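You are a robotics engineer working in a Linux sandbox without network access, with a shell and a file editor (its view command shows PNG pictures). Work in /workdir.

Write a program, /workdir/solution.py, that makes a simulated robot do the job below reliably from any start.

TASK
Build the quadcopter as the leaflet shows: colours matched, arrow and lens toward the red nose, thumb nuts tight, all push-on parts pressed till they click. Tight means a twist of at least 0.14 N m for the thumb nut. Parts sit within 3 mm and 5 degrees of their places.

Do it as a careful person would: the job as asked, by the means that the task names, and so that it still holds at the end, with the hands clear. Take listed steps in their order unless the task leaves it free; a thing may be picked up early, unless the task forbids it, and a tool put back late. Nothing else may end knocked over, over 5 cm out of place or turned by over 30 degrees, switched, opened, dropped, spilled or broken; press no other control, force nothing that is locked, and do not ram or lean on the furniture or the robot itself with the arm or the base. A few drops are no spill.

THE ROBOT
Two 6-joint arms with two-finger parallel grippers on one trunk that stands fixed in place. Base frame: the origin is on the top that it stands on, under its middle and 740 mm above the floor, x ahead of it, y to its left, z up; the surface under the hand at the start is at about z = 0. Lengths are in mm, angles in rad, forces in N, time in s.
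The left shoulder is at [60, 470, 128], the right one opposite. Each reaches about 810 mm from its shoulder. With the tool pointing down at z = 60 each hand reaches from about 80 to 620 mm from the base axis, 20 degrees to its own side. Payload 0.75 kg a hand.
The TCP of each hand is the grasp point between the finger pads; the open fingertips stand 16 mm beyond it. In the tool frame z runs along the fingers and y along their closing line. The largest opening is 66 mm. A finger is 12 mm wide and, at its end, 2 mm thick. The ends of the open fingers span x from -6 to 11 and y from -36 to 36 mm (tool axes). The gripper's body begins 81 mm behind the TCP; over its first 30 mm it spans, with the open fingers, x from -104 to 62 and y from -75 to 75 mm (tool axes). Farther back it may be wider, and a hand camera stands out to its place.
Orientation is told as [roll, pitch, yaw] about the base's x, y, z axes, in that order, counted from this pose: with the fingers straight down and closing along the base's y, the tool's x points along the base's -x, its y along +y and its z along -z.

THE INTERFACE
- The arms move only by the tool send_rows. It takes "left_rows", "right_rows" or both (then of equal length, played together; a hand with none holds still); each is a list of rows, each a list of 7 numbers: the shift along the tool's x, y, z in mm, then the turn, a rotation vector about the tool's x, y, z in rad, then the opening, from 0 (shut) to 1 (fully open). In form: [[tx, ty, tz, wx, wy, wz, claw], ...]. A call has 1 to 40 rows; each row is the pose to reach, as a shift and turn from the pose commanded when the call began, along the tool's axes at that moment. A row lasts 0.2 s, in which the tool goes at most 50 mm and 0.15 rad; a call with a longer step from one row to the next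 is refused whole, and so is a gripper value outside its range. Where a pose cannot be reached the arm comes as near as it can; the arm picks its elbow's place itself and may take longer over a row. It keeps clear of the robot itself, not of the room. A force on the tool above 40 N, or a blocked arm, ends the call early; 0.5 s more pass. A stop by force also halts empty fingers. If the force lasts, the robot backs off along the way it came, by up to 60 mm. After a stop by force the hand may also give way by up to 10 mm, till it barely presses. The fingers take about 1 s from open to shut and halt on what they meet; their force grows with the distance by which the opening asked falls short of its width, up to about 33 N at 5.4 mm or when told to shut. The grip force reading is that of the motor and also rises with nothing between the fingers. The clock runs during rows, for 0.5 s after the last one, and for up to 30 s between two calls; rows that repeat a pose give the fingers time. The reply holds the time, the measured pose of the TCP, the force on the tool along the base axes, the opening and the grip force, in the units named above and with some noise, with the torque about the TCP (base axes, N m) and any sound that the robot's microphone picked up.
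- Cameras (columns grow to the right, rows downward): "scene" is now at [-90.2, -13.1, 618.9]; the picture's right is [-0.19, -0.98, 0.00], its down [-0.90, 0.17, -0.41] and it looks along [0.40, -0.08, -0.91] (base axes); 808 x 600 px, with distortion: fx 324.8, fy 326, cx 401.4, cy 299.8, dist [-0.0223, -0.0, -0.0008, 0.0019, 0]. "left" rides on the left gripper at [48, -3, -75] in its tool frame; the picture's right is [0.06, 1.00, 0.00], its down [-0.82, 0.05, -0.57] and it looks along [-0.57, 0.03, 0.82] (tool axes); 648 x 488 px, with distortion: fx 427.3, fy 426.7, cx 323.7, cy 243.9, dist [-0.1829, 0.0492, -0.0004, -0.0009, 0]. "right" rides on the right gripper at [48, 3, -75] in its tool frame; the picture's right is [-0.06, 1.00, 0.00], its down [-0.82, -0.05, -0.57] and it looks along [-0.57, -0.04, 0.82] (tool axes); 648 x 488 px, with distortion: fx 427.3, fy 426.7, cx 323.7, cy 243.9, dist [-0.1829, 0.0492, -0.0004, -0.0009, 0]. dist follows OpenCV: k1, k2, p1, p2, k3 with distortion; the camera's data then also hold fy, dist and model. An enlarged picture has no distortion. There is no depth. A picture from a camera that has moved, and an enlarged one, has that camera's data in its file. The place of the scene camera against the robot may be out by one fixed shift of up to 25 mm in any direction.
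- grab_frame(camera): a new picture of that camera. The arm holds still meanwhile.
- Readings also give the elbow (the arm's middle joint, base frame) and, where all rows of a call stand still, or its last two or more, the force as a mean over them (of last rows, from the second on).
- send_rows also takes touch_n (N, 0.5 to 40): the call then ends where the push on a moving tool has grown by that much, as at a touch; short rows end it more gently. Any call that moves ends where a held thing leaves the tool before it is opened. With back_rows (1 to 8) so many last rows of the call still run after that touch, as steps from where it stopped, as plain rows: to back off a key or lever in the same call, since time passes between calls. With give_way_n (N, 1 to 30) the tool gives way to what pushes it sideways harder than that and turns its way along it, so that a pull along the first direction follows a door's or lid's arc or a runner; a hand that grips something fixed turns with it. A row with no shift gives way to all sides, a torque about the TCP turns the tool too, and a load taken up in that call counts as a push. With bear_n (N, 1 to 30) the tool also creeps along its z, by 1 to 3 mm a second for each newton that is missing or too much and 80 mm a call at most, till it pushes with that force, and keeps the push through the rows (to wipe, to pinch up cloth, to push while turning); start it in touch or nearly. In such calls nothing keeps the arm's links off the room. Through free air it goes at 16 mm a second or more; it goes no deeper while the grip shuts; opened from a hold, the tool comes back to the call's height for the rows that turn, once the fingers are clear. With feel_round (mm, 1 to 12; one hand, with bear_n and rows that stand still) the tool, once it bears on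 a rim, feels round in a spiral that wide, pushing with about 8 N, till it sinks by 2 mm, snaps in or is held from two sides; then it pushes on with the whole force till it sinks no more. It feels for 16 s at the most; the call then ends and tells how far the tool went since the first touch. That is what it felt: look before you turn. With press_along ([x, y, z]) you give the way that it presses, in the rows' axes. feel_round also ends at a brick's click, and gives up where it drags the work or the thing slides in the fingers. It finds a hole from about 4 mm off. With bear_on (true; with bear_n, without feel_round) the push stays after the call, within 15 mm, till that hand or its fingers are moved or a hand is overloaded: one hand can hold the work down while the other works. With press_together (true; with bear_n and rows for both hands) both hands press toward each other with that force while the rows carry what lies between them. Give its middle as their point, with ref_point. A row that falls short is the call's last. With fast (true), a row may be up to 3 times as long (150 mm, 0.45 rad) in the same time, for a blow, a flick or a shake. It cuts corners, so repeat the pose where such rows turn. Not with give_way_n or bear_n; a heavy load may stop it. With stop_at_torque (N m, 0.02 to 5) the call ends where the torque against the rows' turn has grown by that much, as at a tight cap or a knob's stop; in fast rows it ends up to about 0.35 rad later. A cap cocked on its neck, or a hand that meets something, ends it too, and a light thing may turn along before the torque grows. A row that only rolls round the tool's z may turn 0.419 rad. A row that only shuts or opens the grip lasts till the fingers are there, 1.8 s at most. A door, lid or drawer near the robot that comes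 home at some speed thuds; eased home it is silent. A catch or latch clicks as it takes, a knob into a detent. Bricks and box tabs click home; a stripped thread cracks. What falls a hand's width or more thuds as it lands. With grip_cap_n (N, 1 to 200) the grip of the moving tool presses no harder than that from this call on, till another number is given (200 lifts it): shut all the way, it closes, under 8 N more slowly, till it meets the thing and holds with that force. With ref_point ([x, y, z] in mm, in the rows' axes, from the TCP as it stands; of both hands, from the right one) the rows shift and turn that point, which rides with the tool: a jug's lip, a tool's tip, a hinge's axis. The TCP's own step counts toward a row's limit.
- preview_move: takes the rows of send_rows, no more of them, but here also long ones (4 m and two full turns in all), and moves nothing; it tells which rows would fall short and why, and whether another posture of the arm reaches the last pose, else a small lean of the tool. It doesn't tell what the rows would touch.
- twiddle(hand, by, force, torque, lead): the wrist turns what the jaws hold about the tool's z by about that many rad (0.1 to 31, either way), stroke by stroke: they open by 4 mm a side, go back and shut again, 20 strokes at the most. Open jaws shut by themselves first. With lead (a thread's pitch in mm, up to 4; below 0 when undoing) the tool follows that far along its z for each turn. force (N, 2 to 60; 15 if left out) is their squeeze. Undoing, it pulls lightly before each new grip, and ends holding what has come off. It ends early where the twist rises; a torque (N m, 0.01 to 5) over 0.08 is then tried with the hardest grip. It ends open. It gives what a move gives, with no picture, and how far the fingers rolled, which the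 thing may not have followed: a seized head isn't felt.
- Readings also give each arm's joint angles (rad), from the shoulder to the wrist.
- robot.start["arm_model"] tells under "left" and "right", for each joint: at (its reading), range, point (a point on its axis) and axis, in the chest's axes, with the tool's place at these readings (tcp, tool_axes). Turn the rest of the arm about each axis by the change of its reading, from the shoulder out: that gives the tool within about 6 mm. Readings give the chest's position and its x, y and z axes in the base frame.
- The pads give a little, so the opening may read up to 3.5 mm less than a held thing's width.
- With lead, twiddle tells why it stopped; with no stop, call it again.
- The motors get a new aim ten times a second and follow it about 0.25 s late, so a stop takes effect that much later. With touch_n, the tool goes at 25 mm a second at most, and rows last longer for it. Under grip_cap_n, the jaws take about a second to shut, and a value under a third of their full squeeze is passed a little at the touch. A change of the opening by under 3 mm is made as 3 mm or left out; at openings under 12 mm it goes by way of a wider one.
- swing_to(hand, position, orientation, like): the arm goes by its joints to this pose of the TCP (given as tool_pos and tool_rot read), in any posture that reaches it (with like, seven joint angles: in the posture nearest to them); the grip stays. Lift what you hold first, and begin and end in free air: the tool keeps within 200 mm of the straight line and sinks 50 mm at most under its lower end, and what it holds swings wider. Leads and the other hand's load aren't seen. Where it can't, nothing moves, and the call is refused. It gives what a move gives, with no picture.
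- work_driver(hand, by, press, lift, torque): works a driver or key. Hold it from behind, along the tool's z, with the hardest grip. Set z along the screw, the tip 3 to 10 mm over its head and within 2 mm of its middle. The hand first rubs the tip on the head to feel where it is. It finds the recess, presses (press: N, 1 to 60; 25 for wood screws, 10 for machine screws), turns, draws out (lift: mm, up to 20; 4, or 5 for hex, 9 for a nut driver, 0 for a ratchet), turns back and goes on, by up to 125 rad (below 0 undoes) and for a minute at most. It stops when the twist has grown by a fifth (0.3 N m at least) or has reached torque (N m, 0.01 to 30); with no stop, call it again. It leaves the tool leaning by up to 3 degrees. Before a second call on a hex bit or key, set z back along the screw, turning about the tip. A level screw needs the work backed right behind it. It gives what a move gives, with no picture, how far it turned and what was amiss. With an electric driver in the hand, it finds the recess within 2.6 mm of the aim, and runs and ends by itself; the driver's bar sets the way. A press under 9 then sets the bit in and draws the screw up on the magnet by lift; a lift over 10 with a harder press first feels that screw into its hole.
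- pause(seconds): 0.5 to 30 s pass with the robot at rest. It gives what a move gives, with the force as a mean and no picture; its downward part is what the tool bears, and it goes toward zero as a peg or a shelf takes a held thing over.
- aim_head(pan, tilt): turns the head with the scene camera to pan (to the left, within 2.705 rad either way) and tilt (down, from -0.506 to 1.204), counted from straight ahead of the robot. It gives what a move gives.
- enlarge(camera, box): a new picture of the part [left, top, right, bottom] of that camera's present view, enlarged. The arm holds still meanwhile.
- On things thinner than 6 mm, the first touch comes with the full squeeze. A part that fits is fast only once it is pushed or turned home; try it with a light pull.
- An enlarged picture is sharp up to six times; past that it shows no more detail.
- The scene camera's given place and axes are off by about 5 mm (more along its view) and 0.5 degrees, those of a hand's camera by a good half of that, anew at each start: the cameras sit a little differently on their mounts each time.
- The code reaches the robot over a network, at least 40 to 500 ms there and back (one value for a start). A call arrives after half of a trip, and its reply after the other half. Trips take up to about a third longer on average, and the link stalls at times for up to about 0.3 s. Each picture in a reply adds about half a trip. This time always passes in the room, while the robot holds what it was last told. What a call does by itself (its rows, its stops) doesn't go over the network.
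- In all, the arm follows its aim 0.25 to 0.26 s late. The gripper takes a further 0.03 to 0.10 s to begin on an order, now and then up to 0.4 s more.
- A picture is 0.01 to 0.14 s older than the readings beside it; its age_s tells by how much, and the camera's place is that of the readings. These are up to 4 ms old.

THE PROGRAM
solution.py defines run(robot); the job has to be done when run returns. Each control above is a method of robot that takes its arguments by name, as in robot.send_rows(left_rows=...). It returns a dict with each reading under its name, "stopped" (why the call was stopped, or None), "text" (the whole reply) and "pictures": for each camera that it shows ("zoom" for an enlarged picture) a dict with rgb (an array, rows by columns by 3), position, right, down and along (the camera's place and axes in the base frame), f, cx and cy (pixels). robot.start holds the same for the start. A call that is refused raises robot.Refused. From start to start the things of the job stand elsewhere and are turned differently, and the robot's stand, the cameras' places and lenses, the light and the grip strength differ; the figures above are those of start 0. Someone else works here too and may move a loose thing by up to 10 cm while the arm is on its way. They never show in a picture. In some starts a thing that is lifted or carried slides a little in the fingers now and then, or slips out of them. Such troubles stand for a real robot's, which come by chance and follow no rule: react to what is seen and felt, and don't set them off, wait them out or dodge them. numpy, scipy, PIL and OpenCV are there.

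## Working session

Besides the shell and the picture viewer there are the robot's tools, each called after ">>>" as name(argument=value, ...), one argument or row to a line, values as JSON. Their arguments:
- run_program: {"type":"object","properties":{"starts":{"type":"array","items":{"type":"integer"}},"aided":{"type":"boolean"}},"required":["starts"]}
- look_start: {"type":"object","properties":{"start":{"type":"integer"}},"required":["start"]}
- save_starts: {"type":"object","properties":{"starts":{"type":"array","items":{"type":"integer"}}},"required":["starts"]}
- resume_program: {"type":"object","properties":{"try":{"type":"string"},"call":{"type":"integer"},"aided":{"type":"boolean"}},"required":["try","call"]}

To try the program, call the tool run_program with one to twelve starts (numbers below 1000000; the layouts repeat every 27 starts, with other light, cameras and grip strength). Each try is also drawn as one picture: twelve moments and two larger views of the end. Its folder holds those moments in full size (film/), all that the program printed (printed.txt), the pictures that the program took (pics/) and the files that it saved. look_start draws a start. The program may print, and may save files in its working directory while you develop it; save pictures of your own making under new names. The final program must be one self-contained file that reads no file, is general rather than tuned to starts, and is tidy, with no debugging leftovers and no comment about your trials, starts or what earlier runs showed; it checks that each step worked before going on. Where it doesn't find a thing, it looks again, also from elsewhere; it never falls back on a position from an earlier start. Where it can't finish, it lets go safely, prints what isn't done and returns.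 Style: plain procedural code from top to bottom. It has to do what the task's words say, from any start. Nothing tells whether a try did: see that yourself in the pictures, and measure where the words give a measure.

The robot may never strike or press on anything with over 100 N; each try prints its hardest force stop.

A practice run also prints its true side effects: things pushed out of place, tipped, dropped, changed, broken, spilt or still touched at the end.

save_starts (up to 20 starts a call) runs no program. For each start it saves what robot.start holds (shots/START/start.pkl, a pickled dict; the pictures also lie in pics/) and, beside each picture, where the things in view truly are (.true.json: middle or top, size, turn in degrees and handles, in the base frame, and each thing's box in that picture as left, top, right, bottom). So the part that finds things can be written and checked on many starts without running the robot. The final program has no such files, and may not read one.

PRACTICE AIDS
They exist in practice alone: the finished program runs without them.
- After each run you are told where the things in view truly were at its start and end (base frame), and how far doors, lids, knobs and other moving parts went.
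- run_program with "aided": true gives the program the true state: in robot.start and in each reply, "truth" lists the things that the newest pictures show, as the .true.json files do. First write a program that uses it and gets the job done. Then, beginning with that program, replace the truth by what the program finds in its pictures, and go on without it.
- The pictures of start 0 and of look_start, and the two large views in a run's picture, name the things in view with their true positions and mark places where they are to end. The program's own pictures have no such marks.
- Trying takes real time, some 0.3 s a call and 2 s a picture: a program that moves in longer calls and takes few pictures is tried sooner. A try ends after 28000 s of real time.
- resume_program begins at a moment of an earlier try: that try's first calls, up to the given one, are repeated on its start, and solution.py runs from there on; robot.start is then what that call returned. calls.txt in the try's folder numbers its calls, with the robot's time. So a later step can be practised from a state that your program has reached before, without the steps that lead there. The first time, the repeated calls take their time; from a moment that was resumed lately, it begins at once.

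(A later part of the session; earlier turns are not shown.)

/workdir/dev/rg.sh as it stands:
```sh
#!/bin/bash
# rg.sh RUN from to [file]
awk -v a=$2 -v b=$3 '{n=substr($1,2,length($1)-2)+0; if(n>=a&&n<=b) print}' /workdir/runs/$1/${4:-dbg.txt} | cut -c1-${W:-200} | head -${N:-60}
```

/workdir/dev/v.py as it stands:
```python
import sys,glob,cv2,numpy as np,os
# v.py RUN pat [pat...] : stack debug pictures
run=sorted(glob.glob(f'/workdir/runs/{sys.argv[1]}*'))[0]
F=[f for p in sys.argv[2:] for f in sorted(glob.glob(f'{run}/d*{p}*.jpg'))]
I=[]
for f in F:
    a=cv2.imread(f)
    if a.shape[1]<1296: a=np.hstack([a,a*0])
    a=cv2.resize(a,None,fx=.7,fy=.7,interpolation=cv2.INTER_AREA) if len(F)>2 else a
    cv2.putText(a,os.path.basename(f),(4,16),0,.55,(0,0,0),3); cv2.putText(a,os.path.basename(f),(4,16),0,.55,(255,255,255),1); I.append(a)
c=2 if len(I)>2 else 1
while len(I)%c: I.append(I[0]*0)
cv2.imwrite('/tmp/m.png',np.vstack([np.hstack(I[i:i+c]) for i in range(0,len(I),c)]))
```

```bash
cd /workdir/dev; sed -n 1,260p src.py
```

```text
"""Builds the quadcopter of the leaflet with two arms, guided by the hand cameras.

Poses are 4 x 4 matrices, lengths are in mm. Every part is modelled as a few convex solids whose
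outlines are fitted to the pictures; the same fits teach how far the arms lie off their readings.
"""
from functools import cache
from itertools import chain, product

import cv2
import numpy as np
from scipy.ndimage import gaussian_filter1d
from scipy.spatial import ConvexHull
from scipy.spatial.transform import Rotation

PI = np.pi
UP = np.array([0.0, 0.0, 1.0])
HANDS = ("left", "right")
inv = np.linalg.inv
norm = np.linalg.norm


# ---------------------------------------------------------------- poses

def shift(x, y=0.0, z=0.0):
    pose = np.eye(4)
    pose[:3, 3] = x if np.ndim(x) else (x, y, z)
    return pose


def turn(x, y=0.0, z=0.0):
    pose = np.eye(4)
    pose[:3, :3] = cv2.Rodrigues(np.array(x if np.ndim(x) else (x, y, z), float))[0]
    return pose


def turn_of(pose):
    return Rotation.from_matrix(pose[:3, :3]).as_rotvec()


def apply(pose, points):
    return np.asarray(points, float) @ pose[:3, :3].T + pose[:3, 3]


def nudged(pose, step):
    """The pose shifted by step[:3] and turned about its own origin by step[3:], in base axes."""
    out = turn(step[3:]) @ pose
    out[:3, 3] = pose[:3, 3] + step[:3]
    return out


def gap(pose, goal):
    """The step that nudges pose into goal."""
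    return np.r_[goal[:3, 3] - pose[:3, 3], turn_of(goal @ inv(pose))]


def yaw_of(pose):
    return np.arctan2(pose[1, 0] - pose[0, 1], pose[0, 0] + pose[1, 1])


def wrapped(angle, period=2 * PI):
    return (angle + period / 2) % period - period / 2


def unit(vectors):
    return vectors / np.maximum(norm(vectors, axis=-1, keepdims=True), 1e-9)


def level(vector):
    return unit(vector * (1, 1, 0))


# ---------------------------------------------------------------- shapes

def solid(points, colour):
    """A convex solid: its corners, face planes and edges (two ends and two face normals each)."""
    points = np.array(points, float)
    hull = ConvexHull(points)
    planes, face = np.unique(np.round(hull.equations, 4) + 0.0, axis=0, return_inverse=True)
    edges = [np.r_[points[tri[k - 1]], points[tri[k - 2]], hull.equations[i, :3], hull.equations[j, :3]]
             for i, tri in enumerate(hull.simplices) for k, j in enumerate(hull.neighbors[i])
             if j > i and face[i] != face[j]]
    middle = (points.min(0) + points.max(0)) / 2
    return dict(points=points, planes=planes, edges=np.array(edges), colour=colour,
                middle=middle, radius=norm(points - middle, axis=1).max())


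def depth_in(solids, points):
    """How deep the deepest of the points lies in the solids; negative: about how far outside."""
    return max(-(points @ s["planes"][:, :3].T + s["planes"][:, 3]).max(1).min() for s in solids)


def block(x0, x1, y0, y1, z0, z1, bevel=0.0):
    low, high = np.array([x0, y0, z0], float), np.array([x1, y1, z1], float)
    signs = np.array([(i, j, k) for i in (-1, 1) for j in (-1, 1) for k in (-1, 1)])
    return np.vstack([(low + high) / 2 + signs * ((high - low) / 2 - bevel * (1 - axis)) for axis in np.eye(3)])


def lathe(profile, x=0.0, y=0.0, sides=20):
    angles = np.arange(sides) * 2 * PI / sides
    return np.array([(x + r * np.cos(a), y + r * np.sin(a), z) for r, z in profile for a in angles])


def drum(r, z0, z1, x=0.0, y=0.0, bevel=0.0):
    return lathe([(r - bevel, z0), (r, z0 + bevel), (r, z1 - bevel), (r - bevel, z1)], x, y)


def slab(corners, z0, z1):
    return np.array([(x, s * y, z) for x, y in corners for s in (-1, 1) for z in (z0, z1)])


# ---------------------------------------------------------------- colours

MAT_RGB = np.array([126.0, 150.0, 123.0])
# hue and its tolerance (degrees), range of saturation, range of brightness
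HUES = dict(orange=(-33, 20, 0.11, 1, 25, 300), red=(-2, 15, 0.15, 1, 25, 300), yellow=(-70, 22, 0.11, 1, 40, 300),
            purple=(64, 30, 0.07, 1, 20, 300), blue=(122, 25, 0.10, 1, 20, 300), green=(-146, 25, 0.15, 1, 20, 300),
            mat=(-130, 32, 0.045, 0.16, 45, 300), black=(0, 999, -1, 0.12, -50, 78), grey=(0, 75, -1, 0.12, 60, 300),
            white=(0, 999, -1, 0.07, 150, 300), slate=(0, 999, -1, 0.1, -50, 122))
DARK = ["black", "finger"]
# bright metal mirrors the mat but where it faces up, so its looks change on a part that lies on its side
ON_ITS_SIDE = dict(steel="top", side="top", top="steel", boss="steel", hole="vague")


def ramp(value, width):
    return np.clip(0.5 + value / width, 0, 1)


def likeness(rgb, colour, paling=0.0):
    """How well (0 to 1) white-balanced pixels match a named colour, which may have paled by a share."""
    hue, tolerance, sat_low, sat_high, dim, bright = HUES[colour]
    total = rgb.sum(-1)
    u, v = (rgb[..., 0] - rgb[..., 1]) / (total + 30), (rgb[..., 2] - rgb[..., 1]) / (total + 30)
    sat = np.hypot(u, v)
    like = ramp(tolerance - np.abs(wrapped(np.degrees(np.arctan2(v, u)) - hue, 360)), 12)
    if colour == "grey":
        like = ramp(u + v + 0.06, 0.05)
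    return (like * ramp(sat - sat_low * (1 - paling), 0.04) * ramp(sat_high - sat, 0.04)
            * ramp(total / 3 - dim, 24) * ramp(bright - total / 3, 24))


def white_balance(rgb):
    """Gains that bring the mat in a picture to its usual colour."""
    pixels = rgb[::4, ::4].reshape(-1, 3)
    red, green, blue = pixels.T
    mat = pixels[(green > 60) & (green > 1.03 * red) & (green < 1.45 * red) & (green > 1.07 * blue) & (green < 1.6 * blue)]
    return (MAT_RGB / np.median(mat, 0) if len(mat) > 200 else np.ones(3)).astype(np.float32)


# ---------------------------------------------------------------- seeing

def picture(raw):
    """A camera picture with its lens data."""
    rgb = raw["rgb"].astype(np.float32)
    return dict(rgb=rgb, f=raw["f"], fy=raw.get("fy", raw["f"]), cx=raw["cx"], cy=raw["cy"],
                dist=np.array(raw.get("dist", np.zeros(5)), float), gain=white_balance(rgb))


def to_pixels(pic, rays):
    """Pixel positions of rays given as (x / z, y / z) in the camera's frame."""
    x, y = rays[..., 0], rays[..., 1]
    k1, k2, p1, p2, _ = pic["dist"]
    r2 = x * x + y * y
    radial = 1 + r2 * (k1 + r2 * k2)
    return np.stack([pic["cx"] + pic["f"] * (x * radial + 2 * p1 * x * y + p2 * (r2 + 2 * x * x)),
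                     pic["cy"] + pic["fy"] * (y * radial + 2 * p2 * x * y + p1 * (r2 + 2 * y * y))], -1)


def to_rays(pic, pixels):
    lens = np.array([[pic["f"], 0, pic["cx"]], [0, pic["fy"], pic["cy"]], [0, 0, 1]])
    return cv2.undistortPoints(np.array(pixels, float).reshape(-1, 1, 2), lens, pic["dist"]).reshape(-1, 2)


def in_frame(pic, pixels, margin):
    rows, cols = pic["rgb"].shape[:2]
    return ((pixels > margin) & (pixels < (cols - 1 - margin, rows - 1 - margin))).all(-1)


def first_hits(things, rays):
    """Depth and running number of the first solid on each ray, and how squarely it is met.

    The things are pairs of solids and their pose in the camera's frame.
    """
    depth, which, facing = np.full(len(rays), np.inf), np.full(len(rays), -1), np.ones(len(rays))
    rays, number = np.c_[rays, np.ones(len(rays))], 0
    square = (rays * rays).sum(1)
    for solids, pose in things:
        eye, ways = inv(pose)[:3, 3], rays @ pose[:3, :3]
        for s in solids:
            to_middle = s["middle"] - eye
            near = np.flatnonzero(to_middle @ to_middle - (ways @ to_middle) ** 2 / square < s["radius"] ** 2)
            if len(near):
                slope = ways[near] @ s["planes"][:, :3].T
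                t = -(s["planes"][:, :3] @ eye + s["planes"][:, 3]) / np.where(slope == 0, 1e-12, slope)
                entries, leave = np.where(slope < 0, t, 0), np.where(slope < 0, np.inf, t).min(1)
                enter = entries.max(1)
                hit = (enter < leave) & (enter < depth[near])
                depth[near[hit]], which[near[hit]] = enter[hit], number
                facing[near[hit]] = -slope[hit, entries[hit].argmax(1)]
            number += 1
    return depth, which, facing / np.sqrt(square)


def outline(pic, solids, pose, others=(), step=5.0):
    """Visible points on the solids' outlines, about step pixels apart; poses are in the camera's frame."""
    eye = inv(pose)[:3, 3]
    edges = np.vstack([s["edges"] for s in solids])
    owner = np.repeat(np.arange(len(solids)), [len(s["edges"]) for s in solids])
    sight = edges[:, :3] - eye
    rim = ((sight * edges[:, 6:9]).sum(1) > 0) != ((sight * edges[:, 9:]).sum(1) > 0)
    a, b = apply(pose, edges[:, :3]), apply(pose, edges[:, 3:6])
    rim &= (a[:, 2] > 8) & (b[:, 2] > 8)
    edges, owner, a, b = edges[rim], owner[rim], a[rim], b[rim]
    along = b[:, :2] / b[:, 2:] - a[:, :2] / a[:, 2:]
    length = np.minimum(norm(along, axis=1) * pic["f"], 1500)
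    ends = np.cumsum(length)
    marks = np.arange(step / 2, length.sum(), step)
    i = np.searchsorted(ends, marks)
    points = edges[i, 3:6] + (edges[i, :3] - edges[i, 3:6]) * ((ends[i] - marks) / length[i])[:, None]
    seen = apply(pose, points)
    rays, owner = seen[:, :2] / seen[:, 2:], owner[i]
    normals = unit(along[i, ::-1] * (1, -1))
    centres = apply(pose, [s["points"].mean(0) for s in solids])[owner]
    outward = (normals * (seen[:, 2:] * rays - centres[:, :2] + rays * (centres[:, 2:] - seen[:, 2:]))).sum(1)
    normals *= np.sign(outward)[:, None]
    keep = in_frame(pic, to_pixels(pic, rays), 4) & (norm(rays, axis=1) < 1.3)
    points, rays, normals, owner, depth = points[keep], rays[keep], normals[keep], owner[keep], seen[keep, 2]
    things = [(solids, pose), *others]
    colours = np.array([s["colour"] for group, _ in things for s in group] + ["mat"])
    hit_depth, hit, facing = (column.reshape(3, -1) for column in
                              first_hits(things, np.vstack([rays + normals * d / pic["f"] for d in (-0.7, 2.0, -3.5)])))
    inner, outer = colours[hit[:2]]
    keep = (hit[0] == owner) & (inner != outer) & (hit_depth[1] > depth * (1 - 8 / pic["f"]) - 1)
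    keep &= (inner != "vague") & (inner != "side") & (outer != "vague") & ~(np.isin(inner, DARK) & np.isin(outer, DARK))
    return dict(points=points[keep], rays=rays[keep], normals=normals[keep], inner=inner[keep], outer=outer[keep],
                mirroring=ramp(0.33 - facing[2, keep], 0.2))


def edge_candidates(pic, rim, reach):
    """Up to four likely edges across each outline point: their offsets in pixels and their merits."""
    offsets = np.arange(-reach - 4, reach + 5)
    line = rim["rays"][:, None] + rim["normals"][:, None] * offsets[:, None] / pic["f"]
    sideways = rim["normals"][:, None, ::-1] * (1, -1) / pic["f"]
    profile = 0
    for k in (-1.2, 0, 1.2):
        pixels = to_pixels(pic, line + k * sideways).astype(np.float32)
        profile = profile + cv2.remap(pic["rgb"], pixels, None, cv2.INTER_CUBIC, borderMode=cv2.BORDER_REPLICATE) / 3
    slope = norm(gaussian_filter1d(profile, 0.9, axis=1, order=1), axis=2)
    inner, outer = np.ones((2, *slope.shape))
    for colour in set(rim["inner"]) & set(HUES):
        rows = rim["inner"] == colour
        like = likeness(profile[rows] * pic["gain"], colour, 0.5 * rim["mirroring"][rows, None])
        inner[rows] = np.maximum(0.08 + 0.92 * like, 0.8 * rim["mirroring"][rows, None])
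        shade = likeness(profile[rows] * pic["gain"], "mat") if colour in ("black", "slate") else 0
        outer[rows] = 1 - 0.92 * like * (1 - shade)
    for colour in set(rim["outer"]) & set(HUES):
        rows = rim["outer"] == colour
        like = likeness(profile[rows] * pic["gain"], colour)
        outer[rows] *= 0.4 + 0.6 * like
        inner[rows] *= 1 - 0.6 * like * (rim["inner"][rows, None] != "steel")
    before, here, after = slope[:, 3:-5], slope[:, 4:-4], slope[:, 5:-3]
```

```bash
cd /workdir/dev; N=100 W=220 ./rg.sh 065_start109 1323 1510; ls ../runs/065_start109 | grep "^[ds]1[345]"
```

```text
[1323]   observe body 0.39 [ 0.77 -3.1   0.02 -0.27  0.14  0.16]
[1323] CHECK canopy True q 0.79 off seat [-0.08  0.03  1.33  0.09 -0.09 -0.05]
[1323] CHECKPOINT canopyNone cpu 121 real 1458
[1323] ===== fetch battery None 0.7 right lean 9.74 [ 223.85 -261.32   12.86]
[1327]   match battery [(0.54, 39)]
[1327]   observe battery 0.68 [ 0.9   0.79  2.17 -0.09 -0.28  0.17]
[1327]   observe camera 0.7 [ 2.25  3.64 -4.54  0.77 -1.5  -0.6 ]
[1331]   observe battery 0.78 [-0.61 -0.42  0.73 -0.02  0.05 -0.08]
[1337] closed 28.9 33.2 [-0.13  0.74  1.21  0.08 -0.15  0.15]
[1340] grip battery q 0.71 2 change [ 0.29 -0.01 -0.25  0.    0.09  0.03] open 28.9
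[1341] send_rows TEXT stopped in row 4 (right hand): the held thing left the tool; the commanded pose is now the measured one ['stopped in row 4 (right hand): the held thing left the tool; the commanded pose is now the m
[1341]    STOP right [228.6, -227.7, 152.1] [-0.063, 0.178, 0.55] [2.3, 3.4, 0.5] [0.955, -0.051, 0.0, 1.901, 0.012, 1.482, 0.396] rows 14
[1341] SETBACK battery None the battery slipped out of the fingers
[1341] CHECKPOINT setback cpu 123 real 1470
[1350] ===== fetch battery None 1.6 right lean 0.0 [ 233.26 -242.34   13.  ]
[1354]   match battery [(0.48, 57)]
[1354]   observe battery 0.58 [-0.26 -3.54  7.93  0.17  1.18 -0.57]
[1354]   observe camera 0.79 [ 0.58  1.1  -1.03  1.1  -1.1   0.08]
[1358]   observe battery 0.54 [-0.45 -2.61  5.73 -0.17  1.55 -0.51]
[1363] closed 24.9 33.2 [-0.62  0.39  0.41 -0.05 -0.14  0.03]
[1364] SETBACK battery None the fingers missed the battery
[1364] CHECKPOINT setback cpu 125 real 1488
[1366] ===== fetch battery None 3.9 right lean 20.05 [ 233.8  -243.44   13.09]
[1370]   match battery [(0.54, 57)]
[1370]   observe battery 0.62 [-0.52 -0.16  5.11  0.03  0.12 -0.11]
[1374]   observe battery 0.62 [-0.5  -0.04  3.6  -0.26  0.21 -0.08]
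[1380] closed 24.9 33.0 [-0.11  0.89  0.66  0.08  0.04  0.05]
[1381] SETBACK battery None the fingers missed the battery
[1381] CHECKPOINT setback cpu 125 real 1497
[1383] ===== fetch battery None 4.5 right lean 20.05 [ 233.   -243.39   13.21]
[1387]   match battery [(0.45, 57)]
[1387]   observe battery 0.52 [-4.81 -2.87  9.61 -0.05  0.76 -0.23]
[1387]   observe battery 0.45 [  4.81   8.45 -14.99   7.51  -1.13   0.83]
[1387] SETBACK battery None the battery is not where it was
[1387] CHECKPOINT setback cpu 126 real 1502
[1389] ===== fetch battery None 7.3 right lean 20.05 [ 227.56 -246.97   13.  ]
[1392]   match battery [(0.51, 57)]
[1392]   observe battery 0.61 [2.81 4.11 4.42 0.11 0.24 0.22]
[1392]   observe camera 0.81 [-0.45  0.53 -2.17  0.29 -0.28 -0.  ]
[1396]   observe battery 0.61 [-0.21 -0.4   3.26  0.22  0.04 -0.03]
[1404] closed 24.9 33.0 [ 0.19 -1.34 -0.22  0.27 -0.05 -0.05]
[1405] SETBACK battery None the fingers missed the battery
[1405] CHECKPOINT setback cpu 127 real 1512
[1407] ===== carry battery 5.6 right [ 230.97 -242.41   13.14] [ 250. -260.] pinch x 0.0 False
[1411]   match battery [(0.26, 57)]
[1411]   observe battery 0.52 [ 0.01  3.38  6.65 -0.04 -0.67 -0.17]
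[1411]   observe camera 0.86 [-0.09 -0.06 -2.26 -0.46 -0.09 -0.01]
[1415]   observe battery 0.49 [-0.01  1.84  3.48  0.1  -0.22 -0.09]
[1421] closed 25.8 33.1 [ 0.48  0.01  0.55 -0.06 -0.04  0.22]
[1424] grip battery q 0.44 16 change [ 1.24 -2.33 -2.52 -0.91 -1.7   0.42] open 25.6
[1428] grip battery q 0.52 2 change [ 0.29  0.06 -0.1  -0.11  1.65 -0.05] open 25.6
[1437]   match battery [(0.53, 0), (0.13, 173)]
[1437]   observe battery 0.6 [-0.06 -0.09  6.33  0.39 -0.42  0.56]
[1437] ===== fetch battery None 0.7 right lean 9.74 [ 251.86 -257.85   13.05]
[1441]   match battery [(0.42, 0), (0.43, -179)]
[1441]   observe battery 0.55 [ 2.33 -1.1  -3.82  0.1  -0.35  0.34]
[1441]   observe camera 0.81 [ 0.36  0.15 -0.24  0.21 -0.26  0.28]
[1445]   observe battery 0.61 [-0.7   0.42  2.25  0.45 -2.53  0.2 ]
[1451] closed 24.9 33.1 [1.27 0.44 0.9  0.32 0.11 0.23]
[1452] SETBACK battery None the fingers missed the battery
[1452] CHECKPOINT setback cpu 131 real 1544
[1454] ===== fetch battery None 0.7 right lean 9.74 [ 252.88 -258.76   13.03]
[1458]   match battery [(0.54, 0), (0.39, 179)]
[1458]   observe battery 0.61 [-1.61  2.09  4.49  0.48 -0.34 -0.39]
[1462]   observe battery 0.61 [ 0.84 -0.01  2.78  0.32 -0.03 -0.1 ]
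[1470] closed 24.9 33.4 [-0.26 -1.3  -1.09  0.46 -0.33 -0.28]
[1471] SETBACK battery None the fingers missed the battery
[1471] CHECKPOINT setback cpu 131 real 1554
[1473] ===== fetch battery None 1.6 right lean 0.0 [ 251.   -257.05   13.13]
[1477]   match battery [(0.32, 0), (0.1, 174)]
[1477]   observe battery 0.46 [-1.38  3.98  6.59  0.67  0.38  0.26]
[1477]   observe camera 0.86 [ 0.32  0.44 -1.61  0.54 -0.35  0.11]
[1481]   observe battery 0.41 [-0.64  1.63  2.72  0.59  0.95  0.06]
[1486] closed 24.9 32.6 [-0.12  0.81 -0.27 -0.17 -0.02 -0.02]
[1487] SETBACK battery None the fingers missed the battery
[1487] CHECKPOINT setback cpu 132 real 1562
[1489] ===== fetch battery None 1.6 right lean 0.0 [ 251.48 -253.86   13.22]
[1493]   match battery [(0.52, 0), (0.5, 179)]
[1493]   observe battery 0.59 [ 1.37  2.03  5.93  0.58 -0.44 -0.05]
[1497]   observe battery 0.6 [ 1.58  0.59  3.66  0.76 -0.83 -0.05]
[1502] closed 24.9 33.0 [ 0.4   0.44 -0.3   0.29  0.26  0.33]
[1503] SETBACK battery None the fingers missed the battery
[1503] CHECKPOINT setback cpu 133 real 1571
d1302_seat.jpg
d1323_check.jpg
d1327_look1.jpg
d1331_look2.jpg
d1340_held.jpg
d1346_lookout.jpg
d1348_lookout.jpg
d1350_lookout.jpg
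d1354_look1.jpg
d1358_look2.jpg
d1370_look1.jpg
d1374_look2.jpg
d1387_look1.jpg
d1392_look1.jpg
d1396_look2.jpg
d1411_look1.jpg
d1415_look2.jpg
d1424_held.jpg
d1437_down.jpg
d1441_look1.jpg
d1445_look2.jpg
d1458_look1.jpg
d1462_look2.jpg
d1477_look1.jpg
d1481_look2.jpg
d1493_look1.jpg
d1497_look2.jpg
s1424_grip.pkl
```

```bash
cd /workdir/dev; python v.py 065_start109 1331 1350 1354 1358 1424 1437
```

```text
(no output)
```

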